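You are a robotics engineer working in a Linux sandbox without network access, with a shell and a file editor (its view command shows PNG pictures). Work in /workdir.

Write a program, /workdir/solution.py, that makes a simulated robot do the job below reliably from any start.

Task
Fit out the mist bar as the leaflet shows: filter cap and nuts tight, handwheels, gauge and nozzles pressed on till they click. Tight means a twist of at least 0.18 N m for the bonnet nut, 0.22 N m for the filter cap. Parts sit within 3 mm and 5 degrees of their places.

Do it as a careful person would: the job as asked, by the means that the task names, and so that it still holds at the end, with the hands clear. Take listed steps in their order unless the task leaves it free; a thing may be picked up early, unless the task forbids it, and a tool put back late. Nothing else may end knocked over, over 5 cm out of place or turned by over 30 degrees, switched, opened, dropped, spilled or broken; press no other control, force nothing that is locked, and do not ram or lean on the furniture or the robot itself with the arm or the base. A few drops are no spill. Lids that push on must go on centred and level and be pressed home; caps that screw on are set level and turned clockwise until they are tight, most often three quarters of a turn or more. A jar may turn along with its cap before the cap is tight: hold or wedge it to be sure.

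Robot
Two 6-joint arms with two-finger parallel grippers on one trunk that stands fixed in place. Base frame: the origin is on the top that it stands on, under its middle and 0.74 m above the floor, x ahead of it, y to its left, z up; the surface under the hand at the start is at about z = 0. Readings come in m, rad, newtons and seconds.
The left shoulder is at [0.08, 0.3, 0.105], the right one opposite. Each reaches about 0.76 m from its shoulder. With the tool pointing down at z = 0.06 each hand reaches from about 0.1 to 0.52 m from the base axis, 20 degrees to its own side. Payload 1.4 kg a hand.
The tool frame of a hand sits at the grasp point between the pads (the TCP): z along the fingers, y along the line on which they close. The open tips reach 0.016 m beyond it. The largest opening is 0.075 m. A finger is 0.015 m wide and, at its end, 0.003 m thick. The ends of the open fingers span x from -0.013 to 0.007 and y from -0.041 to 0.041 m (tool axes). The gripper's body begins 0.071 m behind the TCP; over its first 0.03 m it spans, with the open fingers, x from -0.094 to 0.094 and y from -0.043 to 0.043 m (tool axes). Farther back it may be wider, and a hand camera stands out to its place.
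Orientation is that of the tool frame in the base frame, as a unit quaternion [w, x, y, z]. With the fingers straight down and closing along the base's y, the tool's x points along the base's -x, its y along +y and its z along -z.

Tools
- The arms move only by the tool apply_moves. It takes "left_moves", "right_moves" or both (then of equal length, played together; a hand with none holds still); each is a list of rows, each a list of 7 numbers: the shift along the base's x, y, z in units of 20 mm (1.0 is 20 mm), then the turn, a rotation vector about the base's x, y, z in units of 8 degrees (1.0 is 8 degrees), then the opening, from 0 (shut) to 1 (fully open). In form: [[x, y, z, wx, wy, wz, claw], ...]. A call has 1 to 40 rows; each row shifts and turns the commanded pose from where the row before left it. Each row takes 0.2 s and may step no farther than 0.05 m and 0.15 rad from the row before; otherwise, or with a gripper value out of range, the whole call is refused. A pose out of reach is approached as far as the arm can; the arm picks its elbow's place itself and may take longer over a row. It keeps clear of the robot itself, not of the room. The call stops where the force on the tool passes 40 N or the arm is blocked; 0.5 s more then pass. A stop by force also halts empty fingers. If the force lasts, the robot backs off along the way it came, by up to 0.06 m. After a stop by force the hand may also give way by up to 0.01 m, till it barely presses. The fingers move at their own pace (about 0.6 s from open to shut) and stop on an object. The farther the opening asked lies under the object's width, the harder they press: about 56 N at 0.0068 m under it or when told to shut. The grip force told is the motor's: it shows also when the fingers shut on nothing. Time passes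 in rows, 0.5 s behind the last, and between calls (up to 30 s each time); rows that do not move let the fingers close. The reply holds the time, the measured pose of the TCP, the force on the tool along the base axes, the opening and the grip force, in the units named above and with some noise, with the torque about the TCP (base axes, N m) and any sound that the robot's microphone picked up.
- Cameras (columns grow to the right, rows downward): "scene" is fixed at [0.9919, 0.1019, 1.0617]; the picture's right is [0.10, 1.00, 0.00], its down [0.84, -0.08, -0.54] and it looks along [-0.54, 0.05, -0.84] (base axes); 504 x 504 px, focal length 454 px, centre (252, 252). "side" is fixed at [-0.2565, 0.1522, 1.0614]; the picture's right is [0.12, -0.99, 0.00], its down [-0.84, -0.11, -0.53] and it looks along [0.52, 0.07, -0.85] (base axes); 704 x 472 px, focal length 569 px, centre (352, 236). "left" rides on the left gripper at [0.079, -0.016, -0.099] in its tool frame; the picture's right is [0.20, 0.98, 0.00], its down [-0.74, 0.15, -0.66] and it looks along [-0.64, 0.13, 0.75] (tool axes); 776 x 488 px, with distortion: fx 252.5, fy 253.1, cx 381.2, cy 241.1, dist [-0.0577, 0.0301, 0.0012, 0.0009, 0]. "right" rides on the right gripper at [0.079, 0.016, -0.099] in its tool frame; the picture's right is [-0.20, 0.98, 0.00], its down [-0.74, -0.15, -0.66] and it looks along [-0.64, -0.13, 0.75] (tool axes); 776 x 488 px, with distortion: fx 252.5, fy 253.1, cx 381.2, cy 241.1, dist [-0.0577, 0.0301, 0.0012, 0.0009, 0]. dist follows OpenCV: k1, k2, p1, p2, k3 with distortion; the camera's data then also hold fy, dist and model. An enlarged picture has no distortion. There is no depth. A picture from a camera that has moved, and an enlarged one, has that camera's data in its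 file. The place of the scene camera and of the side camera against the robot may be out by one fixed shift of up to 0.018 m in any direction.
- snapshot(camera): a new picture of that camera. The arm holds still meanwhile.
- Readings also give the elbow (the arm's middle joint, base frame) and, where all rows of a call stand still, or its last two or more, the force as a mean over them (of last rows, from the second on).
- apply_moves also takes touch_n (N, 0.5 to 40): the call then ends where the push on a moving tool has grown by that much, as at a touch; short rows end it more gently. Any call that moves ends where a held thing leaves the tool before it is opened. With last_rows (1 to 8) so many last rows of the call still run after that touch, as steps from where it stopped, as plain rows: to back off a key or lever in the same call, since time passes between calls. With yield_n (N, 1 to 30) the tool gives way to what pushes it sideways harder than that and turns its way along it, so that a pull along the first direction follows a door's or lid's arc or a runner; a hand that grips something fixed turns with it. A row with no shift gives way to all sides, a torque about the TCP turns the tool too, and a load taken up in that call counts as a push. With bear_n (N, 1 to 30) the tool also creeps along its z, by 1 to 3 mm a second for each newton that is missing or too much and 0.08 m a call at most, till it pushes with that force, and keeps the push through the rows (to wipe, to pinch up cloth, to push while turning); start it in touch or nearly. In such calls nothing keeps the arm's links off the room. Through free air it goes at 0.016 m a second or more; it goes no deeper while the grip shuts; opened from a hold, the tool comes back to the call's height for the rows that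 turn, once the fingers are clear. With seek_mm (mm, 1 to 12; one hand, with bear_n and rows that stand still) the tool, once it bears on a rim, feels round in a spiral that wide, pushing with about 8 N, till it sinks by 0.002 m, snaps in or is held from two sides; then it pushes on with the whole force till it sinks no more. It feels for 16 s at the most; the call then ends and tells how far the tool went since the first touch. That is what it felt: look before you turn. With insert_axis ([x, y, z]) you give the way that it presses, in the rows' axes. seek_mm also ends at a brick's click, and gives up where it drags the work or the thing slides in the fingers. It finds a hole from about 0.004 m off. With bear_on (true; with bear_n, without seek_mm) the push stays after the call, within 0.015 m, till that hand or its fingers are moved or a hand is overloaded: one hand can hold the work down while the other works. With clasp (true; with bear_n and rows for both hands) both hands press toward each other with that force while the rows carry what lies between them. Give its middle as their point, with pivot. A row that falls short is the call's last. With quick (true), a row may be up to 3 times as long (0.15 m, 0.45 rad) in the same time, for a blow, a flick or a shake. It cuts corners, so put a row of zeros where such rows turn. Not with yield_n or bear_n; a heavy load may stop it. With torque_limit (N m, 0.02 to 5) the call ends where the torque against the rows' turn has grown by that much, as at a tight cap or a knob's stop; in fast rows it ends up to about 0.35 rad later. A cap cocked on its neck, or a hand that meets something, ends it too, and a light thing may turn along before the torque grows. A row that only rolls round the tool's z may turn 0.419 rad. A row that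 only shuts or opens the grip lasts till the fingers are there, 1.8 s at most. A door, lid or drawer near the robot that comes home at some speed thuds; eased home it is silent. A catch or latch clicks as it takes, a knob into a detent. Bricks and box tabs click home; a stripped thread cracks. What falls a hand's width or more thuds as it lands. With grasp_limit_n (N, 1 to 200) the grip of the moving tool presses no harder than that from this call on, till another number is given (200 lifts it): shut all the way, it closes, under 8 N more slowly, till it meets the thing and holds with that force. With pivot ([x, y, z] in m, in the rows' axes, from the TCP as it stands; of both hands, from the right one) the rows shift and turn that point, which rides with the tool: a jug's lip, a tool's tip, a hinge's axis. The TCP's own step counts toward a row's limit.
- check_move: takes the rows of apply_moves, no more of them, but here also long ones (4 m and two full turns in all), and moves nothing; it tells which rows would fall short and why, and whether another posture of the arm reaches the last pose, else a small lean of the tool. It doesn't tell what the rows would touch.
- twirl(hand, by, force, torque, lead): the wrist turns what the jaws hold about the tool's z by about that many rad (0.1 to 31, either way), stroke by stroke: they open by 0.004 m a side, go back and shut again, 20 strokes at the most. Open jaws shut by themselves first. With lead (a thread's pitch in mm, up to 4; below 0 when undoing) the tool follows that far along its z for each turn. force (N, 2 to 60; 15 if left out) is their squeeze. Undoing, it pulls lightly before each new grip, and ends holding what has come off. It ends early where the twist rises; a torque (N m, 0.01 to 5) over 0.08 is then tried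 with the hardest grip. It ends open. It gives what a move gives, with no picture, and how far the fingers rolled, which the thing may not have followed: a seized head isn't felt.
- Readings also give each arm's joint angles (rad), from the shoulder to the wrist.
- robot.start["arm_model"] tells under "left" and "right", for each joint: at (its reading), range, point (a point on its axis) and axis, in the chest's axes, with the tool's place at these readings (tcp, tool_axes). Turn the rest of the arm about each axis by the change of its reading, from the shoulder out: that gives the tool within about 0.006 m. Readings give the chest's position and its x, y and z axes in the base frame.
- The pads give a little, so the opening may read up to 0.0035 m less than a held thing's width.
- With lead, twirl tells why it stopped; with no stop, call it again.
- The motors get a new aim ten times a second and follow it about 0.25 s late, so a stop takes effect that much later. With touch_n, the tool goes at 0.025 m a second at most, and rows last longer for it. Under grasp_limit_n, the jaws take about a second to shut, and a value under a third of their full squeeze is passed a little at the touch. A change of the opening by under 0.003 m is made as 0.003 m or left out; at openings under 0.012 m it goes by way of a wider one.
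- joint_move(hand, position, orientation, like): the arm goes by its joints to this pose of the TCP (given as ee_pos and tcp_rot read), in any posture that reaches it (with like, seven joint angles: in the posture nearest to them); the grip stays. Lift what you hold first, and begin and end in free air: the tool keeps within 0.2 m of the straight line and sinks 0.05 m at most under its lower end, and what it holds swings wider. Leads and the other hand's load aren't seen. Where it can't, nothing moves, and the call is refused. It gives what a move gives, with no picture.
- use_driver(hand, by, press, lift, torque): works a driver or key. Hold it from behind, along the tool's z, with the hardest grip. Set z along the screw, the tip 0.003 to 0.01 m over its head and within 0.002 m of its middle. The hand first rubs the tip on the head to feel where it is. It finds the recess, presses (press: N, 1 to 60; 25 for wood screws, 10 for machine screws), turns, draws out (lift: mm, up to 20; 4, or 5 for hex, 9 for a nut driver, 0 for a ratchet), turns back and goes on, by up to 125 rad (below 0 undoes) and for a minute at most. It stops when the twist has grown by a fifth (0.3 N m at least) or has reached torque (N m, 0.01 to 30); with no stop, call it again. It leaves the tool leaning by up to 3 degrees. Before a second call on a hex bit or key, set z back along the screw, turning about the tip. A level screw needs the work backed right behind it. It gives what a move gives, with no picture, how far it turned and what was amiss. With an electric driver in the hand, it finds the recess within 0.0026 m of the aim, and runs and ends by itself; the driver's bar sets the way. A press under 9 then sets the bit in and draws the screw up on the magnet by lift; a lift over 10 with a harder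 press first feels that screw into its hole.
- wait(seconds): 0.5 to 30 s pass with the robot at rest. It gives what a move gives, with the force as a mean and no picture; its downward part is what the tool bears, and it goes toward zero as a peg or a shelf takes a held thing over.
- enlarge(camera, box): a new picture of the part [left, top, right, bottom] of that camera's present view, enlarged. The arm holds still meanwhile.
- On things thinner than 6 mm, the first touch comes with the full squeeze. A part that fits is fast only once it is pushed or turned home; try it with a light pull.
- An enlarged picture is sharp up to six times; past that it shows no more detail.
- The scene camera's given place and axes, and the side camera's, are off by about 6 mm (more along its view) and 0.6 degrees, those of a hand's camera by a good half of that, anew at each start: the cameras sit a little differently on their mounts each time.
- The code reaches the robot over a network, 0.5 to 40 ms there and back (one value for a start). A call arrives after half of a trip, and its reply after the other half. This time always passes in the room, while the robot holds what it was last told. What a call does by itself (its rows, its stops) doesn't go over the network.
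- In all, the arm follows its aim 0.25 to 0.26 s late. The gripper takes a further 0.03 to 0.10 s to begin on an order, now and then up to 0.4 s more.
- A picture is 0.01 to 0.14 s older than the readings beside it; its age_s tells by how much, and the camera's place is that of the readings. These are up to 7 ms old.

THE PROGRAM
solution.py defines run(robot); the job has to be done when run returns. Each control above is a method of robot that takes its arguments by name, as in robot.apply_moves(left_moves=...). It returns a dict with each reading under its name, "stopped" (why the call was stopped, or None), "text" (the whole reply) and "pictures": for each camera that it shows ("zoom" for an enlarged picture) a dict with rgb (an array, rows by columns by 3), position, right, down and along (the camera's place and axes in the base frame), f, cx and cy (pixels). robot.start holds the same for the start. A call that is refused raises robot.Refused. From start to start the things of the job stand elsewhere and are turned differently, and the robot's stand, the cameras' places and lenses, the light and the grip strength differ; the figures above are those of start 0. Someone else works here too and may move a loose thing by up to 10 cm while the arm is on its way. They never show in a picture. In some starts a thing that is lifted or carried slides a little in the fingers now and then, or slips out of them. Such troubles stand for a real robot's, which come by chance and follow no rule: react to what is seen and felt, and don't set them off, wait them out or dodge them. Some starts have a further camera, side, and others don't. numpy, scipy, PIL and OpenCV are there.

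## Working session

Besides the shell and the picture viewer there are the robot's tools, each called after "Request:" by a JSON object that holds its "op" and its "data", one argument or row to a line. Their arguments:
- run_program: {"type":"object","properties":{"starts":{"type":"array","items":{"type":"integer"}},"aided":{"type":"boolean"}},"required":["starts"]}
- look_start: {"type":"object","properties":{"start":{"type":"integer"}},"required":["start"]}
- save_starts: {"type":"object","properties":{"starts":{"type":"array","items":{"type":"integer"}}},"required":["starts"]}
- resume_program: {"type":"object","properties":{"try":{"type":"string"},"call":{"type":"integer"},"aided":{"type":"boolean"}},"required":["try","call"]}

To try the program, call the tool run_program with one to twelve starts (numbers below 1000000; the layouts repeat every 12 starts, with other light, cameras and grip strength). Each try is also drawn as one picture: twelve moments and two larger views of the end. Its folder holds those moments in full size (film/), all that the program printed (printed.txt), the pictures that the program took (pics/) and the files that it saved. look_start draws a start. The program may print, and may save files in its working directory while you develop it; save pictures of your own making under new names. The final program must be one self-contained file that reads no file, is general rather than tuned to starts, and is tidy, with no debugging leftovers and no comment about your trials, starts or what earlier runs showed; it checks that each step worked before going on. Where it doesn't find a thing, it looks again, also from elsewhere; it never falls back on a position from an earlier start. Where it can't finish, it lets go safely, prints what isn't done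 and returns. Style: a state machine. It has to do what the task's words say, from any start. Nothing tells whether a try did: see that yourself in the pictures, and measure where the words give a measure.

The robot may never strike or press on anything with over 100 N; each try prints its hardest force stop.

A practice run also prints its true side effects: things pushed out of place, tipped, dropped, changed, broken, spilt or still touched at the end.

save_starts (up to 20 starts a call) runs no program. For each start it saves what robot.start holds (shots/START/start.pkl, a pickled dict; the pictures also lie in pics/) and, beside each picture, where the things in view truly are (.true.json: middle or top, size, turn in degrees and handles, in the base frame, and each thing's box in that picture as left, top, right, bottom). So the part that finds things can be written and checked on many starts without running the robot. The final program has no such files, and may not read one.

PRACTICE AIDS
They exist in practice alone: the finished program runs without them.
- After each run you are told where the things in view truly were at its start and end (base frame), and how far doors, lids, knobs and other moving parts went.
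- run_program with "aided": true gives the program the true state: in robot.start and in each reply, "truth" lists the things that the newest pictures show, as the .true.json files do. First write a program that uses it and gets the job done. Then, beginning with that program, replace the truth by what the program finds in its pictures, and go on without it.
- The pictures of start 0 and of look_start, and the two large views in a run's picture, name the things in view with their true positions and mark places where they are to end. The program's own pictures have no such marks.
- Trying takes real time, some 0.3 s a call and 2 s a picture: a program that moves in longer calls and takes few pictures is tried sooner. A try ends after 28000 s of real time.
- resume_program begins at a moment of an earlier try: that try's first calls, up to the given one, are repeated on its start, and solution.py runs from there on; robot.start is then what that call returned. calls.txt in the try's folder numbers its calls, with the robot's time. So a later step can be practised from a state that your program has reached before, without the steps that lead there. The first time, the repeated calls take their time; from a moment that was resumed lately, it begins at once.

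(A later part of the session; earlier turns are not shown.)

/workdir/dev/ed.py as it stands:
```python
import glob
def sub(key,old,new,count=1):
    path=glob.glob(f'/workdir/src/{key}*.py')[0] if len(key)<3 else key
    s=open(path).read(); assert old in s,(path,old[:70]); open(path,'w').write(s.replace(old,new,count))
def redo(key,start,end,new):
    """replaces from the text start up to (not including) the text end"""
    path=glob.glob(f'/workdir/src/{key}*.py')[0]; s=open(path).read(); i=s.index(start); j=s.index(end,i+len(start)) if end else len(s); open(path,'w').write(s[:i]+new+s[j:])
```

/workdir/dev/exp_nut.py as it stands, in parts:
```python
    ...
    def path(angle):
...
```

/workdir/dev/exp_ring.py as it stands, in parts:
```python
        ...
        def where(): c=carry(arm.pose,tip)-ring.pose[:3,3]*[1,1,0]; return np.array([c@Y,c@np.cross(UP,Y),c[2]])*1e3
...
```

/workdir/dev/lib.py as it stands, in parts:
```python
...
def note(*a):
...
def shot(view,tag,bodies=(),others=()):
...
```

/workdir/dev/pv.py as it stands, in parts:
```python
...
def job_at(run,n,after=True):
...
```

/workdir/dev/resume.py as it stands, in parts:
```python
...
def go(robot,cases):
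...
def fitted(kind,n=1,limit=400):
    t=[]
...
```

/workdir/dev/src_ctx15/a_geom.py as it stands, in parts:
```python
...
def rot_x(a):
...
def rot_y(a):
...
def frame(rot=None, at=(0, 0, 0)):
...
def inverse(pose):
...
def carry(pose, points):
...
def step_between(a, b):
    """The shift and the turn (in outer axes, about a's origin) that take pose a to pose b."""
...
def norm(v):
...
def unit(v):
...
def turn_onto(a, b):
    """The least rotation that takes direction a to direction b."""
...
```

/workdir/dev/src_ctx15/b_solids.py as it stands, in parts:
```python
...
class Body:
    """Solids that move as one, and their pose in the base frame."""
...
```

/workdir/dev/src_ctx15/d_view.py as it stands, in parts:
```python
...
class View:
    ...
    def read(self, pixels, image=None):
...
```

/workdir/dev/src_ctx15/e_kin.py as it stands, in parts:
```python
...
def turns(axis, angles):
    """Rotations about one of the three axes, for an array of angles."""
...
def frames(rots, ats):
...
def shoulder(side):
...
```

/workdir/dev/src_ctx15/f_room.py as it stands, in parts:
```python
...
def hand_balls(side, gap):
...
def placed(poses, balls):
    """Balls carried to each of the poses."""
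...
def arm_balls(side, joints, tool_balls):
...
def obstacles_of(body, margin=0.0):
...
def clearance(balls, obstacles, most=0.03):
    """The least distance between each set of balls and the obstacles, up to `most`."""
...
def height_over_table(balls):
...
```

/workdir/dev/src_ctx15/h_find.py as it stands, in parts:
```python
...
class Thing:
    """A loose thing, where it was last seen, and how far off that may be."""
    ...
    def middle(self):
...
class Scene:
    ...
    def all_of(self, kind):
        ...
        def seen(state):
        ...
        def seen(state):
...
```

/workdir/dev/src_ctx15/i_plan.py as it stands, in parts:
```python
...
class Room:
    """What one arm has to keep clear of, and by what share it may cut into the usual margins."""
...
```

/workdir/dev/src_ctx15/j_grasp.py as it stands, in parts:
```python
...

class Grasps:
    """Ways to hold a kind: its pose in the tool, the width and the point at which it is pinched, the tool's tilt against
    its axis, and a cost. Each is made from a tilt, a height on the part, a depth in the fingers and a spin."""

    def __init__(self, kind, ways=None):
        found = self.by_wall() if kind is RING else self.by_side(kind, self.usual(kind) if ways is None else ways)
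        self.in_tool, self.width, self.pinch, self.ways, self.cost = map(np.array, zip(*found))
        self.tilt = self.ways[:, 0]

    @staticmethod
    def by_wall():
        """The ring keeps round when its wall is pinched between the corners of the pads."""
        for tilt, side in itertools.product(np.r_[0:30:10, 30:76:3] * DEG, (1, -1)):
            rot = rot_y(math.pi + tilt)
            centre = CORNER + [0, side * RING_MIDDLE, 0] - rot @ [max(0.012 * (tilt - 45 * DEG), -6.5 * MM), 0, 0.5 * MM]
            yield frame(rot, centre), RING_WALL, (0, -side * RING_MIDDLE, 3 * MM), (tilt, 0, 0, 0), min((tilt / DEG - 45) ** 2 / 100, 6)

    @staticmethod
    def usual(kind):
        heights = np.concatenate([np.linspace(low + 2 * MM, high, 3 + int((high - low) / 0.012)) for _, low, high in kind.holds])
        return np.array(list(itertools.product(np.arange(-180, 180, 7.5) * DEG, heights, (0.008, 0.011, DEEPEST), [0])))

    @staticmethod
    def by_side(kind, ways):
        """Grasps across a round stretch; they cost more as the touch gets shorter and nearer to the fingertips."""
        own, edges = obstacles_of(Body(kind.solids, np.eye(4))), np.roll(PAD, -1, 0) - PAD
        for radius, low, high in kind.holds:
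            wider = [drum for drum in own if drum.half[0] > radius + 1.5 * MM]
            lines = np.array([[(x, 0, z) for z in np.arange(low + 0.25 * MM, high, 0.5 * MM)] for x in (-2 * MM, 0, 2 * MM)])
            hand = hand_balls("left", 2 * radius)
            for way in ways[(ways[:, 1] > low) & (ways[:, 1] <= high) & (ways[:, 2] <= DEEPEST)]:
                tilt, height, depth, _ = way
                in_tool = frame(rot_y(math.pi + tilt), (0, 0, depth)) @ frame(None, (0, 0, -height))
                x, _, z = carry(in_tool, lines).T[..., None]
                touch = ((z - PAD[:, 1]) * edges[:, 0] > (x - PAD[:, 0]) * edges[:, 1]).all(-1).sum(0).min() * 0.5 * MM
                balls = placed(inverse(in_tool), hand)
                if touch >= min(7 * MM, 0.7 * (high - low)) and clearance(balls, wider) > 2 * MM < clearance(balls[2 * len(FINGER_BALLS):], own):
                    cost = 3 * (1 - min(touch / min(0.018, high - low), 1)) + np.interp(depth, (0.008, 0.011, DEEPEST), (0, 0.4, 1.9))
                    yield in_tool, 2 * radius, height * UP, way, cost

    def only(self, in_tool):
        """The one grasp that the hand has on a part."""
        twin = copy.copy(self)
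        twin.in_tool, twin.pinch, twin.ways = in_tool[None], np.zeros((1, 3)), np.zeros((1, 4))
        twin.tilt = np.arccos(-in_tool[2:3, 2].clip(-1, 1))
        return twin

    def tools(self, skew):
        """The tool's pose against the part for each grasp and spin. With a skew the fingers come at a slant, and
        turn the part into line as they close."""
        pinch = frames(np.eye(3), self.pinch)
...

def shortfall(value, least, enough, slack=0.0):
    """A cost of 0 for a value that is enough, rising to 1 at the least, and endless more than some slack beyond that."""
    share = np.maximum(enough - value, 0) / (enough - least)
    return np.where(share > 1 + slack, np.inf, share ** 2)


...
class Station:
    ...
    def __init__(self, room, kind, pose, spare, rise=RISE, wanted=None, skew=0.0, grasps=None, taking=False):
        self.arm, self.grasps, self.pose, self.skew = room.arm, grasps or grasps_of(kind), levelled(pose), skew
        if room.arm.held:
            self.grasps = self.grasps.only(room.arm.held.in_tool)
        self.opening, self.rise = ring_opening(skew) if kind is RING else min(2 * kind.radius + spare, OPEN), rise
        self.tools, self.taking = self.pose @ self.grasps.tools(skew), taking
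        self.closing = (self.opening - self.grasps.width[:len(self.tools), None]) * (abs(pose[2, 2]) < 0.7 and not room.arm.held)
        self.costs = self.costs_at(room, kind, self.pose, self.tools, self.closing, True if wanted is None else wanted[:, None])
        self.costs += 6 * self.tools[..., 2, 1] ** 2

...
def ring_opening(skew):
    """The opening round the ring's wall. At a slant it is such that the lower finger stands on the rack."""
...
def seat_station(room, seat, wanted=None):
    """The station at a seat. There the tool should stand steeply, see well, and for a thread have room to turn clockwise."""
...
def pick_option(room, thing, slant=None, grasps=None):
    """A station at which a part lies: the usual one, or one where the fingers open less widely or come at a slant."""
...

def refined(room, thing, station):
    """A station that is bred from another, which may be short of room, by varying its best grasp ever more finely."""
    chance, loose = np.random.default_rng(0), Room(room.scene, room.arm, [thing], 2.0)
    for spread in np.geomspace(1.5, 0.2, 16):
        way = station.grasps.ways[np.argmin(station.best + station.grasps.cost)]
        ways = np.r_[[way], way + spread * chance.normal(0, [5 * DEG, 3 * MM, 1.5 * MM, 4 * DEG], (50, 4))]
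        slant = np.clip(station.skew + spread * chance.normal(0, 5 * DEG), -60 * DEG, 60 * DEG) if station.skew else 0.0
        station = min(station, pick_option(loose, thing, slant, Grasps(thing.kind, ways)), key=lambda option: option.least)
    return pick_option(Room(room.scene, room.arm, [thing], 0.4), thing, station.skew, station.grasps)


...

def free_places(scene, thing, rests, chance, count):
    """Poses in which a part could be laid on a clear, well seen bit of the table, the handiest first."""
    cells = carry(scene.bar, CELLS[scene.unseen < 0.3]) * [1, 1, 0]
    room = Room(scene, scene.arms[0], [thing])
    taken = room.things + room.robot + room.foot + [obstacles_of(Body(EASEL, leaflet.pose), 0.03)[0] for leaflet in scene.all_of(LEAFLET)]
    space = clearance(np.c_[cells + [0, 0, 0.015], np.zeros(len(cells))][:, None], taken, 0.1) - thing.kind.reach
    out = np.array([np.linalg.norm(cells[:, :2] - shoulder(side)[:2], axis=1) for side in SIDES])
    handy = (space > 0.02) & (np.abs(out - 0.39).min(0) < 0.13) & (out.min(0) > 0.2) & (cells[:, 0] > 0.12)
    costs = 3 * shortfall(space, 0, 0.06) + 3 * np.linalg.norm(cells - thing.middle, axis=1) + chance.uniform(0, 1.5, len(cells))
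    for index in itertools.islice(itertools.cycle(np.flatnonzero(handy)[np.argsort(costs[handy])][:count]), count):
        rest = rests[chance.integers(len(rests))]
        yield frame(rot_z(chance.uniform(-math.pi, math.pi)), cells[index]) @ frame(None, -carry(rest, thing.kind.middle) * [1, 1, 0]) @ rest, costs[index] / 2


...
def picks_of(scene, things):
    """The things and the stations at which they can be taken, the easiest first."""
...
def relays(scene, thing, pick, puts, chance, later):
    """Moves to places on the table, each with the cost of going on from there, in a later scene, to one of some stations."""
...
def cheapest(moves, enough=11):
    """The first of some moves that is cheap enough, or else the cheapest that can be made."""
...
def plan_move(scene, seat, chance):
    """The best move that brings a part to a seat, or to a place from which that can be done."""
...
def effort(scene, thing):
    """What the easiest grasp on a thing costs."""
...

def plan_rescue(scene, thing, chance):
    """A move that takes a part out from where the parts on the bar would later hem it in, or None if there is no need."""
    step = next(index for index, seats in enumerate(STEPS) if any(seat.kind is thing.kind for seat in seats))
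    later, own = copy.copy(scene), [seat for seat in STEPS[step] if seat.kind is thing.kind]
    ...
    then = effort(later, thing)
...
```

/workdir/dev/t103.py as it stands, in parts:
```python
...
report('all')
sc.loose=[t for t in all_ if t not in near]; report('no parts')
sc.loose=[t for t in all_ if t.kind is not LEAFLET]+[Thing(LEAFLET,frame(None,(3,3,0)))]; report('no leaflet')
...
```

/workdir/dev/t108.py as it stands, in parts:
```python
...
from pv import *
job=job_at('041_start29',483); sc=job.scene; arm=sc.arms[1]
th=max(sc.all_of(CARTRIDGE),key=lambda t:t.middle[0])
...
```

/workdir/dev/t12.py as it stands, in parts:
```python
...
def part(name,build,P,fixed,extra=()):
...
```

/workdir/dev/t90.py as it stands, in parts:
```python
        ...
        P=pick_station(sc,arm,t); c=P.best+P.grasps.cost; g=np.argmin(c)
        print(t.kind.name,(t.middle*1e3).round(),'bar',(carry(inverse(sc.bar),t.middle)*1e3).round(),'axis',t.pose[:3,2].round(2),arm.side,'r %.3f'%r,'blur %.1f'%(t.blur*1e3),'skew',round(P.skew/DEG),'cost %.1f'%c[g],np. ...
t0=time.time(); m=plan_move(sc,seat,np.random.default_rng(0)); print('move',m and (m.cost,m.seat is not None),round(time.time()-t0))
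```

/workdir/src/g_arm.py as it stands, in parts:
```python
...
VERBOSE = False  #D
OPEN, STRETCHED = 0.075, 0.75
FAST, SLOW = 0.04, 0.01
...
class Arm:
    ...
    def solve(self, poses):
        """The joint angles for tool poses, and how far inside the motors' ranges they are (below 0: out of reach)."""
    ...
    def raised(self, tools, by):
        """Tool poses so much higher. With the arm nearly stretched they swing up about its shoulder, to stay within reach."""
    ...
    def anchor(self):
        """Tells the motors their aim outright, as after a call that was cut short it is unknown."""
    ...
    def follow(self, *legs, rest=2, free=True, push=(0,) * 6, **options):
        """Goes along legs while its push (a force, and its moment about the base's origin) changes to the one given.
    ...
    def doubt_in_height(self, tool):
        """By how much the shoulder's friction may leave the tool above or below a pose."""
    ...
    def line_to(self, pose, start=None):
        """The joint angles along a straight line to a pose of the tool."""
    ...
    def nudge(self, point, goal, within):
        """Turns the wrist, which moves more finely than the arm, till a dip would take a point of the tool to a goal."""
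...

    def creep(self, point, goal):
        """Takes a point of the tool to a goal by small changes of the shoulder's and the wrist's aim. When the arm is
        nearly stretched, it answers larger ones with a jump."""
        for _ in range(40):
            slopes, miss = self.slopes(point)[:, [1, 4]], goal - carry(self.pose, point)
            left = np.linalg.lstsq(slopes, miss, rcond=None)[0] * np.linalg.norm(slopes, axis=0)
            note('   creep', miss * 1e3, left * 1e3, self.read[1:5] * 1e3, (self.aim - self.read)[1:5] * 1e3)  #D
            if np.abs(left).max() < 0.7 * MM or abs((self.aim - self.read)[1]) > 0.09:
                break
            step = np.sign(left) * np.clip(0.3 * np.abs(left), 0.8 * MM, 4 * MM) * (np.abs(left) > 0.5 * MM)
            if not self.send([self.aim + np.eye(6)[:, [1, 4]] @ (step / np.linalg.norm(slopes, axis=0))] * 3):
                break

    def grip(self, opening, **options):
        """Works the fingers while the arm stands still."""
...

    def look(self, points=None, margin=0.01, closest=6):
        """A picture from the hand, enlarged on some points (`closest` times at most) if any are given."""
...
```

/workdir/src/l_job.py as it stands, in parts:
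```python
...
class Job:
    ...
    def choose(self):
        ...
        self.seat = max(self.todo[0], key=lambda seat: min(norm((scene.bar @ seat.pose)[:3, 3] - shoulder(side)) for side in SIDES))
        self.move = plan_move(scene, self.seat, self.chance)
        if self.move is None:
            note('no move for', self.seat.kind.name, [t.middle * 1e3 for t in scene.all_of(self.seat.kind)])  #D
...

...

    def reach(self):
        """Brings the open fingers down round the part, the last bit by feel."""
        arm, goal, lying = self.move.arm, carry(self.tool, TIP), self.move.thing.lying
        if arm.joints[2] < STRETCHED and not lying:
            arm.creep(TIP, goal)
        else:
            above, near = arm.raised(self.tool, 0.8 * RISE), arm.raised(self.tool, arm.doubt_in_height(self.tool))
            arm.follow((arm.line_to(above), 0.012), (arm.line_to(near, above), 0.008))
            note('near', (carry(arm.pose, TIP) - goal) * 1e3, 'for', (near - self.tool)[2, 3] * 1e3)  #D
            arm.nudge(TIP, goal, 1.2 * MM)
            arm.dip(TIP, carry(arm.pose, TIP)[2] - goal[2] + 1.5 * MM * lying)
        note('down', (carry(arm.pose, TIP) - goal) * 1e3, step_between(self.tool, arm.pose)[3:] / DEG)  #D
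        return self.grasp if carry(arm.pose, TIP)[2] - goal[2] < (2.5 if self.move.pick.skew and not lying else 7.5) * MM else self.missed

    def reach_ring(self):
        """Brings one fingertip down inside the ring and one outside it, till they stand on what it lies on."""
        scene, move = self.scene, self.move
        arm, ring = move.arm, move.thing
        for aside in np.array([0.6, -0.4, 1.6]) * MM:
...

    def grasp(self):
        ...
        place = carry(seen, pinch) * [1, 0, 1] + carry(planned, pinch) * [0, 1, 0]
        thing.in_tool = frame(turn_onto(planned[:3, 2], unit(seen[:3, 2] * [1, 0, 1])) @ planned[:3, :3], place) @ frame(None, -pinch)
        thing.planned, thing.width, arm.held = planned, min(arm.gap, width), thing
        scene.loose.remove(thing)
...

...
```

```bash
cd /workdir/dev && cat > /tmp/e2.py <<'E'
from ed import *
redo('j','class Grasps:','    @staticmethod\n    def by_wall','''class Grasps:
    """Ways to hold a kind: its pose in the tool, the width and the point at which it is pinched, the tool's tilt against
    its axis, and a cost. Each is made from a tilt, a height on the part, a depth in the fingers and a spin."""

    def __init__(self, found):
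        self.in_tool, self.width, self.pinch, self.ways, self.cost = map(np.array, zip(*found))
        self.tilt = self.ways[:, 0]

    @property
    def endwise(self):
        return abs(self.in_tool[0, 1, 2]) > 0.75

    def only(self, in_tool):
        """The one grasp that the hand has on a part."""
        twin = copy.copy(self)
        twin.in_tool, twin.pinch, twin.ways = in_tool[None], np.zeros((1, 3)), np.zeros((1, 4))
        twin.tilt = np.arccos(-in_tool[2:3, 2].clip(-1, 1))
        return twin

    def tools(self, skew):
        """The tool's pose against the part for each grasp and spin. With a skew the fingers come at a slant, and
        turn the part into line as they close."""
        pinch = frames(np.eye(3), self.pinch)
        slants = frames(turns(0, np.where(self.pinch[:, 1] > 0, -skew, skew)), np.zeros(3))
        return frames(turns(2, SPINS + self.ways[:, 3:]), np.zeros(3)) @ (pinch @ slants @ np.linalg.inv(self.in_tool @ pinch))[:, None]


@@''')
redo('j','@@','def shortfall(','''def by_wall():
    """The ring keeps round when its wall is pinched between the corners of the pads."""
    for tilt, side in itertools.product(np.r_[0:30:10, 30:76:3] * DEG, (1, -1)):
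        rot = rot_y(math.pi + tilt)
        centre = CORNER + [0, side * RING_MIDDLE, 0] - rot @ [max(0.012 * (tilt - 45 * DEG), -6.5 * MM), 0, 0.5 * MM]
        yield frame(rot, centre), RING_WALL, (0, -side * RING_MIDDLE, 3 * MM), (tilt, 0, 0, 0), min((tilt / DEG - 45) ** 2 / 100, 6)


def by_ends():
    """A standing cartridge that is too far off for level fingers is pinched between its top and the underside of its collar."""
    for tilt, slant, spin, side in itertools.product(np.arange(-30, 31, 5) * DEG, np.array([62, 65, 68]) * DEG, (0, 5 * DEG), (1, -1)):
        across, collar = np.array([0, side * math.cos(slant), math.sin(slant)]), np.array([0, -side * 11.3, 25.6]) * MM
        width = (np.array([0, side * 5, 57.5]) * MM - collar) @ across
        pinch = collar + across * width / 2
        in_tool = frame(rot_y(math.pi + tilt) @ rot_x(-side * slant), (0, 0, 0.012)) @ frame(None, -pinch)
        yield in_tool, width, pinch, (tilt, 0, 0, spin), 2 + (tilt / (20 * DEG)) ** 2


def by_side(kind, ways):
    """Grasps across a round stretch; they cost more as the touch gets shorter and nearer to the fingertips."""
    own, edges = obstacles_of(Body(kind.solids, np.eye(4))), np.roll(PAD, -1, 0) - PAD
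    for radius, low, high in kind.holds:
        wider = [drum for drum in own if drum.half[0] > radius + 1.5 * MM]
        lines = np.array([[(x, 0, z) for z in np.arange(low + 0.25 * MM, high, 0.5 * MM)] for x in (-2 * MM, 0, 2 * MM)])
        hand = hand_balls("left", 2 * radius)
        for way in ways[(ways[:, 1] > low) & (ways[:, 1] <= high) & (ways[:, 2] <= DEEPEST)]:
            tilt, height, depth, _ = way
            in_tool = frame(rot_y(math.pi + tilt), (0, 0, depth)) @ frame(None, (0, 0, -height))
            x, _, z = carry(in_tool, lines).T[..., None]
            touch = ((z - PAD[:, 1]) * edges[:, 0] > (x - PAD[:, 0]) * edges[:, 1]).all(-1).sum(0).min() * 0.5 * MM
            balls = placed(inverse(in_tool), hand)
            if touch >= min(7 * MM, 0.7 * (high - low)) and clearance(balls, wider) > 2 * MM < clearance(balls[2 * len(FINGER_BALLS):], own):
                cost = 3 * (1 - min(touch / min(0.018, high - low), 1)) + np.interp(depth, (0.008, 0.011, DEEPEST), (0, 0.4, 1.9))
                yield in_tool, 2 * radius, height * UP, way, cost


@functools.cache
def grasps_of(kind):
    """The usual grasps on a kind."""
    if kind is RING:
        return Grasps(by_wall())
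    heights = np.concatenate([np.linspace(low + 2 * MM, high, 3 + int((high - low) / 0.012)) for _, low, high in kind.holds])
    return Grasps(by_side(kind, np.array(list(itertools.product(np.arange(-180, 180, 7.5) * DEG, heights, (0.008, 0.011, DEEPEST), [0])))))


''')
sub('j','''        self.opening, self.rise = ring_opening(skew) if kind is RING else min(2 * kind.radius + spare, OPEN), rise
        self.tools, self.taking = self.pose @ self.grasps.tools(skew), taking
''','''        self.opening = ring_opening(skew) if kind is RING else OPEN if self.grasps.endwise else min(2 * kind.radius + spare, OPEN)
        self.tools, self.rise, self.taking = self.pose @ self.grasps.tools(skew), rise, taking
''')
redo('j','def refined(','def free_places(','''def most_skew(thing):
    return (60 if thing.lying and thing.kind.height > 3 * thing.kind.radius else 28) * DEG


def refined(room, thing, station):
    """A station that is bred from another, which may be short of room, by varying its best grasp ever more finely."""
    chance, loose = np.random.default_rng(0), Room(room.scene, room.arm, [thing], 2.0)
    for spread in np.geomspace(1.5, 0.2, 16):
        way = station.grasps.ways[np.argmin(station.best + station.grasps.cost)]
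        ways = np.r_[[way], way + spread * chance.normal(0, [5 * DEG, 3 * MM, 1.5 * MM, 4 * DEG], (50, 4))]
        slant = np.clip(station.skew + spread * chance.normal(0, 5 * DEG), -most_skew(thing), most_skew(thing)) if station.skew else 0.0
        station = min(station, pick_option(loose, thing, slant, Grasps(by_side(thing.kind, ways))), key=lambda option: option.least)
    return pick_option(Room(room.scene, room.arm, [thing], 0.4), thing, station.skew, station.grasps)


def pick_station(scene, arm, thing):
    """The station at which a part is taken best. The harder it is to get at, the more ways are tried."""
    room, kind = Room(scene, arm, [thing]), thing.kind
    options = [pick_option(room, thing)]
    if (options[0].best < 1).mean() < 0.2 and kind is not RING:
        options.append(pick_option(room, thing, 0.0))
    best = min(options, key=lambda station: -np.exp(-station.best / 2).sum())
    if best.least < 7 or norm(thing.middle - shoulder(arm.side)) > 0.82:
        return best
    if kind is RING:
        return min(best, pick_option(room, thing, 45 * DEG), key=lambda station: station.least)
    if kind is CARTRIDGE and not thing.lying:
        best = min(best, pick_option(Room(scene, arm, [thing], 0.4), thing, grasps=Grasps(by_ends())), key=lambda station: station.least)
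    loose, slants = Room(scene, arm, [thing], 2.0), np.arange(12 * DEG, most_skew(thing) + DEG, 12 * DEG)
    for group in ([0.0], slants, -slants):
        start = min((pick_option(loose, thing, slant) for slant in group), key=lambda station: station.least)
        if start.least < 2 * best.least:
            best = min(best, refined(room, thing, start), key=lambda station: station.least)
    return best


''')
E
PYTHONPATH=. python /tmp/e2.py; cat > t109.py <<'E'
"""far cartridge: endwise grasp"""
from pv import *
job=job_at('041_start29',483); sc=job.scene; arm=sc.arms[1]
th=max(sc.all_of(CARTRIDGE),key=lambda t:t.middle[0]); all_=list(sc.loose)
near=[t for t in all_ if t is not th and t.kind in PARTS and norm(t.middle-th.middle)<.12]
def report(tag):
    st=pick_option(Room(sc,arm,[th],.4),th,grasps=Grasps(by_ends()))
    if not np.isfinite(st.least): print(tag,'none'); return
    for g in np.argsort(st.best+st.grasps.cost)[:3]:
        tool=st.tool(g); q,ins=arm.solve(tool); hand=hand_balls(arm.side,st.opening); tips=hand[:,2]>-.008
        print(tag,'cost %.1f'%(st.best+st.grasps.cost)[g],'tilt %.0f slant %.0f'%(st.grasps.tilt[g]/DEG,math.asin(st.grasps.in_tool[g,1,2])/DEG),'q',q.round(2),'inside %.3f tips %.1f rest %.1f things %.1f own %.1f'%(ins,1e3*height_over_table(placed(tool,hand[tips])),1e3*height_over_table(placed(tool,hand[~tips])),1e3*clearance(arm_balls(arm.side,q,hand),Room(sc,arm,[th]).things),1e3*min(clearance(placed(arm.raised(tool,z),hand),obstacles_of(th)) for z in np.arange(0,.04,.004))),flush=True)
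report('all')
sc.loose=[t for t in all_ if t not in near]; report('no parts')
sc.loose=[th,Thing(LEAFLET,frame(None,(3,3,0)))]; report('nothing')
for r in (.74,.75,.76,.77,.78):
    th.pose=frame(None,shoulder('right')*[1,1,0]+[r,0,0]); st=pick_station(sc,arm,th); g=np.argmin(st.best+st.grasps.cost); print(r,round(st.least,1),st.grasps.endwise,round(st.skew/DEG),arm.solve(st.tool(g))[0].round(2))
E
python t109.py
```

```text
all none
no parts cost 9.1 tilt 0 slant -68 q [-0.03  1.37  0.5   0.14 -0.51 -1.8 ] inside 0.093 tips 3.5 rest 3.6 things 12.0 own 1.7
no parts cost 9.3 tilt -5 slant -68 q [-0.03  1.36  0.53  0.12 -0.5  -1.83] inside 0.119 tips 3.3 rest 2.7 things 13.2 own 1.9
no parts cost 9.8 tilt -10 slant -65 q [ 0.    1.36  0.52  0.17 -0.38 -1.84] inside 0.104 tips 3.5 rest 5.2 things 5.8 own 2.4
nothing cost 7.2 tilt -5 slant -65 q [ 0.05  1.34  0.55  0.13 -0.18 -1.7 ] inside 0.140 tips 3.7 rest 6.4 things 30.0 own 2.4
nothing cost 7.2 tilt -5 slant 65 q [0.02 1.34 0.55 0.13 0.17 1.69] inside 0.139 tips 3.7 rest 6.4 things 30.0 own 2.4
nothing cost 7.2 tilt 0 slant -65 q [ 0.05  1.34  0.53  0.15 -0.19 -1.66] inside 0.116 tips 3.9 rest 7.4 things 30.0 own 2.3
0.74 5.1 False 0 [0.   1.26 0.54 0.16 0.02 0.01]
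0.75 6.7 True 0 [0.02 1.24 0.69 0.16 0.33 1.75]
0.76 6.9 True 0 [-0.    1.32  0.53  0.21  0.22  1.73]
0.77 8.6 True 0 [-0.    1.37  0.5   0.14  0.22  1.75]
0.78 inf False 0 [ 0.    1.69  0.24  2.91 -0.    0.  ]
```

```bash
cd /workdir/dev && cat > /tmp/e3.py <<'E'
from ed import *
sub('j','2 + (tilt / (20 * DEG)) ** 2','2 + (tilt / (20 * DEG)) ** 2 + (slant - 62 * DEG) / (4 * DEG)')
redo('j','def plan_rescue(',None,'''def plan_relay(scene, thing, chance, later):
    """The best move that lays a part down in a handier place."""
    seat = next(seat for seats in STEPS for seat in seats if seat.kind is thing.kind)
    puts = [seat_station(Room(later, arm), seat) for arm in scene.arms]
    return cheapest(move for _, pick in picks_of(scene, [thing]) for move in relays(scene, thing, pick, puts, chance, later))


def without_parts(scene):
    bare = copy.copy(scene)
    bare.loose = [thing for thing in scene.loose if thing.kind in FIXTURES]
    return bare


def plan_rescue(scene, thing, chance):
    """A move that takes a part out from where the parts on the bar would later hem it in, or None if there is no need."""
    step, own = next((index, seat) for index, seats in enumerate(STEPS) for seat in seats if seat.kind is thing.kind)
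    later = without_parts(scene)
    later.fitted = [Thing(seat.kind, seat.pose) for seats in STEPS[:step + 1] for seat in seats if seat is not own]
    then = effort(later, thing)
    return None if then < 6 or then <= effort(scene, thing) + 1.2 else plan_relay(scene, thing, chance, later)


def plan_clearing(scene, kind, chance):
    """A move that takes another part out of the way of the hand that would grasp one of a kind, or None."""
    for thing, pick in picks_of(without_parts(scene), scene.all_of(kind)):
        hand = placed(pick.tool(np.argmin(pick.best + pick.grasps.cost)), hand_balls(pick.arm.side, pick.opening))
        for other in scene.loose:
            if other.kind in PARTS and other is not thing and clearance(hand, obstacles_of(other)) < 8 * MM:
                if move := plan_relay(scene, other, chance, scene):
                    return move
    return None
''')
sub('l','self.move = plan_move(scene, self.seat, self.chance)\n','self.move = plan_move(scene, self.seat, self.chance) or plan_clearing(scene, self.seat.kind, self.chance)\n')
redo('l','    def reach(self):','    def reach_ring(self):','''    def reach(self):
        """Brings the open fingers down round the part, the last bit by feel."""
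        move = self.move
        arm, lying = move.arm, move.thing.lying
        goal = carry(self.tool, TIP) - 1.5 * MM * UP * (lying or move.pick.grasps.endwise)
        if arm.solve(self.tool)[0][2] < STRETCHED and not lying:
            arm.creep(TIP, goal)
        else:
            above, near = arm.raised(self.tool, 0.8 * RISE), arm.raised(self.tool, arm.doubt_in_height(self.tool))
            arm.follow((arm.line_to(above), 0.012), (arm.line_to(near, above), 0.008))
            note('near', (carry(arm.pose, TIP) - goal) * 1e3, 'for', (near - self.tool)[2, 3] * 1e3)  #D
            arm.nudge(TIP, goal, 1.2 * MM)
            arm.dip(TIP, carry(arm.pose, TIP)[2] - goal[2])
        note('down', (carry(arm.pose, TIP) - goal) * 1e3, step_between(self.tool, arm.pose)[3:] / DEG)  #D
        shot(self.scene.look(arm, move.thing.middle, 0.05, slip=self.slip), 'down', [move.thing]) if move.pick.grasps.endwise else 0  #D
        return self.grasp if carry(arm.pose, TIP)[2] - goal[2] < (9 if lying else 4) * MM else self.missed

''')
sub('l','''        thing.in_tool = frame(turn_onto(planned[:3, 2], unit(seen[:3, 2] * [1, 0, 1])) @ planned[:3, :3], place) @ frame(None, -pinch)
''','''        swing = turn_onto(unit(planned[:3, 2] * [1, 0, 1]), unit(seen[:3, 2] * [1, 0, 1]))
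        thing.in_tool = frame(swing @ planned[:3, :3], place) @ frame(None, -pinch)
''')
redo('g','    def creep(self','    def grip(self','''    def creep(self, point, goal):
        """Takes a point of the tool to a goal by small changes of the shoulder's and the wrist's aim. When the arm is
        nearly stretched, it answers larger ones with a jump."""
        for _ in range(50):
            slopes, miss = self.slopes(point)[:, [1, 4]], goal - carry(self.pose, point)
            left = np.linalg.lstsq(slopes, miss, rcond=None)[0] * np.linalg.norm(slopes, axis=0)
            note('   creep', miss * 1e3, left * 1e3, self.read[1:5] * 1e3, (self.aim - self.read)[1:5] * 1e3)  #D
            if np.abs(left).max() < 1.5 * MM or abs((self.aim - self.read)[1]) > 0.09:
                break
            step = np.sign(left) * np.clip(0.3 * np.abs(left), MM, 4 * MM) * (np.abs(left) > MM)
            self.aim = self.aim + np.eye(6)[:, [1, 4]] @ (step / np.linalg.norm(slopes, axis=0))
            self.anchor()

''')
sub('g','STRETCHED = 0.075, 0.75','STRETCHED = 0.075, 0.65')
E
PYTHONPATH=. python /tmp/e3.py; grep -n "lying" ../src/*.py | cut -c1-160; cat > t110.py <<'E'
from pv import *
job=job_at('041_start29',483); sc=job.scene; t=time.time()
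job.choose(); print(time.time()-t)
sc.loose.remove(job.move.thing); t=time.time(); job.choose(); print(time.time()-t, job.move.pick.grasps.endwise)
E
python t110.py; grep -a -h " down " ../runs/041_start2[4-9]/log.txt | awk '{gsub(/[\[\]]/," "); print $6}' | sort -n | awk '{a[NR]=$1} END {print NR, a[1], a[int(NR*.05)], a[int(NR*.5)], a[int(NR*.9)], a[int(NR*.97)], a[NR]}'
```

```text
../src/h_find.py:21:    def lying(self):
../src/h_find.py:134:        """Fits a resting thing to a view: as lying level or, where it may lean on something and that fits better, as tilted.
../src/h_find.py:141:            doubt = doubt_of([5 * MM, 5 * MM, sag or MM], np.array([0.4, 0.4, 10 if thing.lying else 0.4]) * DEG)
../src/h_find.py:145:        if kind in PARTS and (thing.askew or thing.lying and self.gap_to_props(kind, thing.pose) < 3 * MM + sag):
../src/h_find.py:161:        turn = 6 * DEG * thing.lying
../src/h_find.py:176:            score = (max(match, 0.15) + agree - 0.2 * thing.askew * (not thing.lying)) * bool(credible)
../src/h_find.py:295:            pose = backdrop.slide(kind.skin, pose, 1.5 * (thing.blur + blur), 5 * DEG * (thing.lying or kind in FIXTURES), kind.middle)
../src/j_grasp.py:220:    station.costs += 0 if slant is None else 3 + abs(skew) / ((24 if thing.lying else 12) * DEG) if skew else 2
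../src/j_grasp.py:228:    return (60 if thing.lying and thing.kind.height > 3 * thing.kind.radius else 28) * DEG
../src/j_grasp.py:253:    if kind is CARTRIDGE and not thing.lying:
../src/l_job.py:174:        arm, lying = move.arm, move.thing.lying
../src/l_job.py:175:        goal = carry(self.tool, TIP) - 1.5 * MM * UP * (lying or move.pick.grasps.endwise)
../src/l_job.py:176:        if arm.solve(self.tool)[0][2] < STRETCHED and not lying:
../src/l_job.py:186:        return self.grasp if carry(arm.pose, TIP)[2] - goal[2] < (9 if lying else 4) * MM else self.missed
6.760361433029175
3.066173791885376 True
190 -6.4 -3.1 -0.5 1.5 4.9 7.2
```

```bash
cd /workdir/dev && cat > /tmp/e4.py <<'E'
from ed import *
redo('l','    def reach(self):','    def reach_ring(self):','''    def reach(self):
        """Brings the open fingers down round the part, the last bit by feel."""
        move = self.move
        arm, lying = move.arm, move.thing.lying
        goal = carry(self.tool, TIP) - 1.5 * MM * UP * (lying or move.pick.grasps.endwise)
        if arm.solve(self.tool)[0][2] < STRETCHED and not lying:
            there = arm.creep(TIP, goal)
        else:
            above, near = arm.raised(self.tool, 0.8 * RISE), arm.raised(self.tool, arm.doubt_in_height(self.tool))
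            arm.follow((arm.line_to(above), 0.012), (arm.line_to(near, above), 0.008))
            note('near', (carry(arm.pose, TIP) - goal) * 1e3, 'for', (near - self.tool)[2, 3] * 1e3)  #D
            arm.nudge(TIP, goal, 1.2 * MM)
            arm.dip(TIP, carry(arm.pose, TIP)[2] - goal[2])
            there = carry(arm.pose, TIP)[2] < carry(self.tool, TIP)[2] + 7.5 * MM
        note('down', (carry(arm.pose, TIP) - goal) * 1e3, step_between(self.tool, arm.pose)[3:] / DEG)  #D
        shot(self.scene.look(arm, move.thing.middle, 0.05, slip=self.slip), 'down', [move.thing]) if move.pick.grasps.endwise else 0  #D
        return self.grasp if there else self.missed

''')
sub('g','''            self.anchor()

    def grip''','''            self.anchor()
        return np.abs(left).max() < 4 * MM

    def grip''')
E
PYTHONPATH=. python /tmp/e4.py; cat > ../solution.py <<'E'
import sys; sys.path.insert(0,'/workdir/dev')
from resume import *
def play(v,name):
    def f(job):
        job.scene.calibration.state[[19,36]]=v; return name
    return f
def run(robot): go(robot,[('041_start29/c0483_choose.pkl', play(.0006,'choose'), fitted(CARTRIDGE,4,330))])
E
```

```text
(no output)
```

Request:
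{"op": "resume_program", "data": {
  "try": "041_start29",
  "call": 483,
  "aided": true
}}

```text
start 29: the program ran to its end; ended at 1108 s after 131 calls; force stops 0; side effects: none; picture: runs/044_start29/film.png
truly, at the start (base frame, m): valve cartridge middle [0.827, -0.26, 0.029], turned -66.0 degrees; valve cartridge middle [0.784, -0.233, 0.029], turned -40.0 degrees; valve cartridge middle [0.622, -0.259, 0.029], turned 180.0 degrees; valve cartridge middle [0.58, -0.438, 0.029], turned -50.0 degrees; filter screen middle [0.364, 0.257, 0.031], turned 72.0 degrees; sealing ring middle [0.175, 0.059, 0.031], turned -45.0 degrees; bonnet nut middle [0.31, -0.515, 0.008], turned 113.0 degrees; red handwheel middle [0.204, -0.199, 0.008], turned 28.0 degrees; blue mist nozzle middle [0.397, -0.565, 0.009], turned -48.0 degrees; bonnet nut middle [0.364, -0.368, 0.008], turned 94.0 degrees; red handwheel middle [0.341, -0.277, 0.008], turned -55.0 degrees; orange mist nozzle middle [0.75, -0.285, 0.009], turned -4.0 degrees; bonnet nut middle [0.405, -0.311, 0.008], turned 47.0 degrees; red handwheel middle [0.261, -0.239, 0.008], turned -106.0 degrees; orange mist nozzle middle [0.652, -0.519, 0.009], turned 55.0 degrees; bonnet nut middle [0.42, -0.471, 0.008], turned 13.0 degrees
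truly, at the end (base frame, m): valve cartridge middle [0.382, -0.17, 0.07], turned 174.0 degrees; valve cartridge middle [0.432, -0.22, 0.07], turned 35.0 degrees; valve cartridge middle [0.481, -0.269, 0.07], turned -120.0 degrees; valve cartridge middle [0.53, -0.319, 0.07], turned -10.0 degrees; sealing ring middle [0.287, -0.073, 0.069], turned 117.0 degrees; bonnet nut middle [0.31, -0.515, 0.008], turned 113.0 degrees; red handwheel middle [0.204, -0.199, 0.008], turned 28.0 degrees; blue mist nozzle middle [0.397, -0.565, 0.009], turned -48.0 degrees; bonnet nut middle [0.364, -0.368, 0.008], turned 94.0 degrees; red handwheel middle [0.341, -0.277, 0.008], turned -55.0 degrees; orange mist nozzle middle [0.544, -0.462, 0.04], turned -122.0 degrees; bonnet nut middle [0.405, -0.311, 0.008], turned 47.0 degrees; red handwheel middle [0.261, -0.239, 0.008], turned -106.0 degrees; orange mist nozzle middle [0.652, -0.519, 0.009], turned 55.0 degrees; bonnet nut middle [0.42, -0.471, 0.008], turned 13.0 degrees; red handwheel middle [0.069, -0.114, 0.008], turned 120.0 degrees
041_start29/c0483_choose.pkl
```

```bash
cd /workdir && grep -a -v -E "again cart|> |   dip" runs/044_start29/log.txt | head -80 | cut -c1-170; ls runs/044_start29/*down*
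```

```text
483 t0 MOVE orange nozzle [750.5 -295.7 9.1] right tilt -40.5 h [0. 0. 62.9] skew -9.6 cost 13.7 table [543.7 -471.8 0. ]
487 t923 again orange nozzle 1.45 0.582 0.474 [-2.7 3.5 -0.1]
487 t923 again orange nozzle 1.35 0.588 0.474 [-2.7 3.5 -0.1]
487 t923 again orange nozzle 1.25 0.508 0.561 [5. 1.3 -1.7]
487 t923 again orange nozzle 1.25 0.582 0.487 [-2.7 3.4 -0.1]
487 t923 again orange nozzle 1.25 0.512 0.551 [5. 1.3 -1.7]
487 t923 again orange nozzle 1.25 0.566 0.522 [-2.7 3.4 -0.1]
487 t923 again orange nozzle 1.25 0.526 0.548 [5.1 1.5 -1.7]
487 t923 again orange nozzle 1.25 0.57 0.481 [-2.7 3.4 -0.1]
487 t923 again orange nozzle 0 0.582 0.474 [-2.7 3.5 -0.1]
487 t923 seen [-2.7 3.6 0.2] slip [0. 0. 0.2] arm off [5.2 -1.8 -4.6 -0.5 -5.8 5.7]
488 t927 near [-1. -0.3 2. ] for 13
491 t930 down [0.2 -0.2 0.6] [0.2 -0.2 0. ]
492 t931 gap 19.1 width 20 force 53.9 [3.2 0.2 6.9 1. -17.5 0. ]
494 t933 held 1 0.26 17 [-0.7 0. 0.1 1.3 -48.5 2.2] False
494 t933 sight  
497 t943 held 1 0.56 45 [1.7 0.2 3. 0.2 0.4 0.9] False
497 t943 sight  
505 t952 put down [-2.1 2.4 1.3]
509 t957 again orange nozzle 1.45 0.786 0.557 [0.3 0.3 0.6]
509 t957 again orange nozzle 1.35 0.795 0.557 [0.3 0.3 0.6]
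509 t957 MOVE cartridge [826.1 -271.4 29.1] right tilt -10 h [0. 3.7 41.8] skew 0 cost 20.5 table [284.8 149.6 0. ]
514 t979 seen [0.1 2. -0.1] slip [0. 0. -1.] arm off [-0.5 -0.9 -4.3 -1.5 6.5 2.7]
514 t979    creep [-1.8 0.9 -32.8] [32.9 -0.9] [1304. 530.9 145.9 -397.3] [-3.7 -17. 11.6 2.4]
515 t980    creep [-1.8 0.9 -32.8] [32.9 -0.9] [1303.3 531.5 146.8 -397.8] [2.3 -17.6 10.7 2.9]
516 t981    creep [-1.8 0.9 -32.8] [32.9 -0.9] [1303.3 531.5 146.7 -397.8] [7.7 -17.5 10.7 3. ]
517 t982    creep [-1.8 0.9 -32.8] [32.9 -0.9] [1303.6 531.6 146.7 -397.8] [12.7 -17.7 10.8 2.9]
518 t982    creep [-1.8 0.9 -32.7] [32.8 -0.9] [1304.1 531.1 147. -397.8] [17.5 -17.1 10.5 2.9]
519 t983    creep [-1.8 0.9 -32.4] [32.5 -0.9] [1304.6 531.2 147. -397.8] [22.4 -17.2 10.5 2.9]
520 t984    creep [-1.8 0.9 -32.1] [32.2 -0.9] [1305.2 530.6 146.9 -397.9] [27.2 -16.6 10.6 3. ]
521 t985    creep [-1.7 0.9 -30.6] [30.7 -0.9] [1307.2 530.6 146.5 -397.7] [30.4 -16.7 10.9 2.8]
522 t985    creep [-1.7 0.9 -30.4] [30.5 -0.9] [1307.5 530.7 146.5 -397.7] [35.6 -16.8 10.9 2.8]
523 t986    creep [-1. 0.9 -18.5] [18.6 -0.9] [1323.5 530.5 147. -397.9] [24.9 -16.5 10.5 3. ]
524 t987    creep [-1. 1.2 -18.2] [18.3 -1.1] [1323.9 530.6 147. -397.8] [29.8 -16.7 10.4 2.9]
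525 t988    creep [-0.9 1. -16.6] [16.7 -1. ] [1326. 530.3 146.3 -397.4] [33. -16.4 11.2 -2.9]
526 t988    creep [-0.6 1. -10.4] [10.4 -1. ] [1335.6 528.6 146.3 -397.8] [28.8 -14.6 11.2 -2.5]
527 t989    creep [-0.2 1. -5.1] [5.1 -1. ] [1342.7 528.5 146.3 -397.7] [25.9 -14.6 11.2 -2.5]
528 t990    creep [-0.2 1. -4.7] [4.8 -1. ] [1343.1 528.7 146.3 -397.6] [27.5 -14.7 11.2 -2.6]
529 t990    creep [0. 1. -1.8] [1.9 -1. ] [1347.7 527.5 147.2 -397.9] [24.8 -13.5 10.3 -2.4]
530 t991    creep [0.1 1. -0.4] [0.4 -1. ] [1350. 527. 146.7 -397.8] [23.9 -13.1 10.8 -2.5]
530 t991 down [-0.1 -1. 0.4] [-0.2 0. -0.2]
532 t993 gap 34.3 width 35.8 force 54.1 [0.6 0. 0.8 0. -2.7 -0. ]
534 t995 held 1 0.73 150 [-0.2 0.6 -0.2 -4.8 -9.2 0.5] False
534 t995 sight  
538 t1006 held 1 0.8 178 [0.1 -0. -0.1 3. 3.3 0. ] False
538 t1006 sight  
545 t1014 put down [2. -2. 3.7]
549 t1019 MOVE cartridge [288.1 147.7 29. ] right tilt 15 h [0. 0. 44.] skew 0 cost 0.171 seat [0. 0. 40.5]
555 t1045 seen [0.9 0.3 0. ] slip [-0. 0. 4.] arm off [-0.7 0.9 -3. 8.9 -2.9 -1.9]
555 t1045    creep [-0.9 -4. -32.4] [32.6 1. ] [885.7 684.1 1301.6 -221.5] [-0.8 -0.5 0.7 -0.9]
556 t1046    creep [-0.7 -4.3 -32.2] [32.4 1.3] [886.5 683.5 1301.7 -219.7] [6.6 -0. 0.6 2.8]
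557 t1046    creep [-0.9 -4.2 -32. ] [32.2 1.1] [886.8 683.7 1301.7 -217.8] [14.5 -0.1 0.6 6.2]
558 t1047    creep [-0.9 -4.1 -31.9] [32. 1.1] [887.1 684.4 1302.4 -216.8] [22.3 -0.8 -0.1 10.8]
559 t1048    creep [-1.8 -3.2 -26.3] [26.5 -0.2] [898.6 683.9 1302.2 -209.8] [19.1 -0.4 0.1 9.2]
560 t1048    creep [-1.8 -3. -23.6] [23.8 -0.2] [903.9 684.1 1302.2 -209.5] [21.8 -0.6 0.1 8.8]
561 t1049    creep [-2. -2.7 -21.6] [21.8 -0.5] [908.1 684.4 1302.5 -205.8] [25.9 -0.9 -0.2 5.1]
562 t1050    creep [-1.6 -2.1 -19.4] [19.6 -0.5] [910.8 687.4 1301.3 -205.9] [31.4 -3.8 1. 5.2]
563 t1051    creep [-1.2 -1.3 -10.7] [10.8 -0.5] [928.5 687.7 1302. -205.7] [21.8 -4.2 0.3 5. ]
564 t1052    creep [-1. -0.8 -5.5] [5.6 -0.5] [939.5 686.5 1302.3 -205.7] [17.5 -2.9 -0. 5.1]
565 t1052    creep [-0.9 -0.6 -4.2] [4.3 -0.5] [941.9 687.8 1301.8 -205.9] [18.5 -4.3 0.5 5.2]
566 t1053    creep [-0.9 -0.6 -4.1] [4.2 -0.5] [942. 687.9 1301.8 -205.8] [21. -4.4 0.5 5.1]
567 t1054    creep [-0.9 -0.6 -3.9] [4. -0.5] [942.1 688.6 1300.7 -205.9] [23.5 -5. 1.6 5.3]
568 t1054    creep [-0.4 0.2 -2.5] [2.5 -0.5] [942.4 693.4 1300.2 -207.8] [25.7 -9.8 2.1 7.1]
569 t1055    creep [-0.5 0.2 -2.3] [2.3 -0.5] [942.8 693.4 1300. -207.7] [27.3 -9.9 2.3 7. ]
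570 t1056    creep [-0.5 0.2 -2.2] [2.2 -0.5] [942.6 693.7 1299.6 -207.7] [29.5 -10.2 2.7 7.1]
571 t1056    creep [-0.8 -0.4 4.4] [-4.3 -0.5] [961.5 683.8 1302.1 -205.9] [12.7 -0.3 0.2 5.2]
572 t1057    creep [-0.8 -0.4 4.4] [-4.3 -0.6] [960.8 684.3 1301.9 -207.7] [10.8 -0.8 0.4 7. ]
573 t1058    creep [-1. -0.3 4.4] [-4.3 -0.8] [961.3 683.8 1302.2 -207.5] [7.6 -0.3 0.1 6.9]
574 t1059    creep [-1. -0.3 4.2] [-4.1 -0.8] [961.8 682.6 1302.9 -207.7] [4.5 1. -0.6 7. ]
575 t1060    creep [-1.1 -0.2 3. ] [-2.9 -0.9] [962. 677.3 1307.5 -207.5] [1.8 6.2 -5.2 6.8]
576 t1060    creep [-0.3 1.4 6.1] [-6.2 -0.9] [959.6 690.7 1301.9 -205.7] [2.2 -7.1 0.4 5. ]
577 t1061    creep [-0.2 1.4 6.2] [-6.3 -0.8] [960.4 691. 1301.7 -205.9] [-2.5 -7.5 0.6 5.3]
578 t1062    creep [-0.5 0.8 5.5] [-5.5 -0.8] [960.8 687.5 1302.2 -205.8] [-6.7 -3.9 0.1 5.1]
579 t1062    creep [-0.7 0.7 5.2] [-5.2 -0.9] [960.3 686.4 1302.3 -207.5] [-9.6 -2.8 0. 6.8]
580 t1063    creep [-0.8 0.5 5.2] [-5.1 -0.9] [959.7 687.2 1301.1 -205.8] [-12.2 -3.6 1.2 5.1]
581 t1064    creep [-0.8 0.4 5.1] [-5. -0.9] [960.1 686. 1302. -205.7] [-15.7 -2.5 0.3 5. ]
582 t1064    creep [-0.8 0.4 4.9] [-4.9 -0.9] [959.2 687. 1301.1 -205.9] [-17.9 -3.4 1.2 5.2]
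583 t1065    creep [-0.8 0.4 4.8] [-4.8 -0.9] [959.6 685.7 1301.9 -205.7] [-21.3 -2.2 0.4 5.1]
584 t1066    creep [-0.9 0.1 4.3] [-4.2 -0.9] [959.6 683.7 1303.8 -205.7] [-24.3 -0.1 -1.5 5. ]
585 t1067    creep [-1. 0. 3.9] [-3.8 -0.9] [959.6 682.2 1304.5 -205.8] [-26.8 1.4 -2.2 5.1]
runs/044_start29/c0496_put_down.pkl
runs/044_start29/c0537_put_down.pkl
runs/044_start29/s0531_down.jpg
```

```bash
cd /workdir/dev && cat > /tmp/e5.py <<'E'
from ed import *
redo('g','    def creep(self','    def grip(self','''    def creep(self, point, goal):
        """Lowers a point of the tool to a goal by small joint moves of the shoulder and the wrist, as rows make the
        nearly stretched arm jump. Tells whether it got there."""
        for _ in range(40):
            slopes, miss = self.slopes(point)[:, [1, 4]], goal - carry(self.pose, point)
            lengths = np.linalg.norm(slopes, axis=0)
            left = np.maximum(np.linalg.lstsq(slopes, miss, rcond=None)[0] * lengths, [0, -1])
            note('   creep', miss * 1e3, left * 1e3, self.read[1:5] * 1e3, (self.aim - self.read)[1:5] * 1e3)  #D
            if np.abs(left).max() < 1.5 * MM or (self.aim - self.read)[1] > 0.08:
                break
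            step = np.sign(left) * np.clip(0.3 * np.abs(left), MM, 4 * MM) * (np.abs(left) > MM)
            self.aim = self.aim + np.eye(6)[:, [1, 4]] @ (step / lengths)
            self.anchor()
        return np.abs(left).max() < 4 * MM

''')
E
PYTHONPATH=. python /tmp/e5.py
grep -a -v -E "again cart|> |   dip|creep" ../runs/044_start29/log.txt | sed -n 34,60p | cut -c1-170; cat t24.py | head -40
```

```text
587 t1069 gap 10.6 width 11.8 force 54.4 [-0.3 -0.6 0.1 -0.8 0.4 -0. ]
589 t1071 held 1 0.9 187 [-0.1 0.1 -0.7 7.5 -15.2 -1.2] False
589 t1071 sight  
591 t1078 bar 0.81 283 slip [-0.2 0.3 -0.3]
592 t1078 held 1 0.84 140 [0. 0.1 -0.2 -1.9 -2.9 0.5] False
592 t1078 seat 0.94 51 [0.3 0.1 -0.1]
592 t1078 sight [-0.7 1.3 34.9 -1.7 -1.6] TRUE [-4.  2.] z[ 74. 133.] yaw 174.0 tilt 0
594 t1080 held 1 0.86 152 [-0. -0. 0.1 1. 0.8 -0.2] False
594 t1080 seat 0.95 47 [0.4 -0.2 -0.3]
594 t1080 sight [-0.8 -0.6 30.3 -0.8 6. ] TRUE [-4.  1.] z[ 70. 128.] yaw 174.0 tilt 0
595 t1082 nudged [0.3 1.1 30.5 -5.1 0.2]
602 t1088 dipped [-0.8 -0.2 19.6 8.2 31.7] depth 5.64
603 t1091 F 0 [-0.2 0.3 15.7 -7. -16. ] [4.2 1.4 -2.2] 
604 t1093 F 4 [0.8 0.4 12.3 -1. -2. ] [0.2 0.4 -3.5] 
605 t1095 F 4 [0.4 -0.3 9.2 0.2 -0.3] [0.8 0.4 -3.6] 
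606 t1096 F 4 [-0.1 -0.4 3.9 0. -0.8] [4.4 1.9 -0.5] 
607 t1097 F 4 [-0.4 -0.7 1.2 -0.3 -1.6] [3.6 1.5 -2.8] 
608 t1099 F 4 [-0.3 -0.7 1.2 -0.3 -1.6] [-0.1 0.3 -6. ] 
609 t1100 F 8 [-0.2 -0.3 1.6 -1.1 -3. ] [-0.1 -0.5 -10.1] 
610 t1102 F 12 [-0.3 -0. 1.7 -1.6 -3.7] [0.4 -0.1 -13.6] 
614 t1108 seat 0.88 28 [-0.9 0.7 0.5]
614 t1108 fitted 1 0.845 71.2 [-0.5 -0.3 0. 5.7 4. -0. ]
614 t1108 INSPECT cartridge felt True seen True [-0.2 -0.5 0. ] [0.4 -0.1] TRUE [-4.  1.] z[41. 99.] yaw 174.0 tilt 0
614 t1108 FITTED cartridge
614 t1108 real 172 robot 147 cpu 25
from t23 import *
for s in map(int,sys.argv[1:]):
    sc=scene_of(s); t0=time.time(); line=[]; ch=np.random.default_rng(0)
    for t in [t for t in sc.loose if t.kind in PARTS]:
        m=plan_rescue(sc,t,ch)
        if m: line.append(f'RESCUE {t.kind.name[-5:]} {m.cost:.0f}'); t.pose=m.put.pose
    for step in STEPS:
        for seat in step:
            txt=seat.kind.name[-5:]
            for k in range(3):
                m=plan_move(sc,seat,ch)
                if m is None: txt+=' X'; break
                if m.seat is None or m.cost>6: txt+=f' {m.arm.side[0]}{m.pick.grasps.tilt[m.grasp]/DEG:.0f}'+(f'~{m.pick.skew/DEG:.0f}' if m.pick.skew else '')+f':{m.cost:.0f}'+('' if m.seat else 'S' if m.put.pose[2,2]>.9 else 'L')
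                if m.seat: sc.loose.remove(m.thing); break
                m.thing.pose=m.put.pose
            sc.fitted.append(Thing(seat.kind,seat.pose))
            if len(txt)>5: line.append(txt)
    print(s,round(time.time()-t0),' | '.join(line))
```

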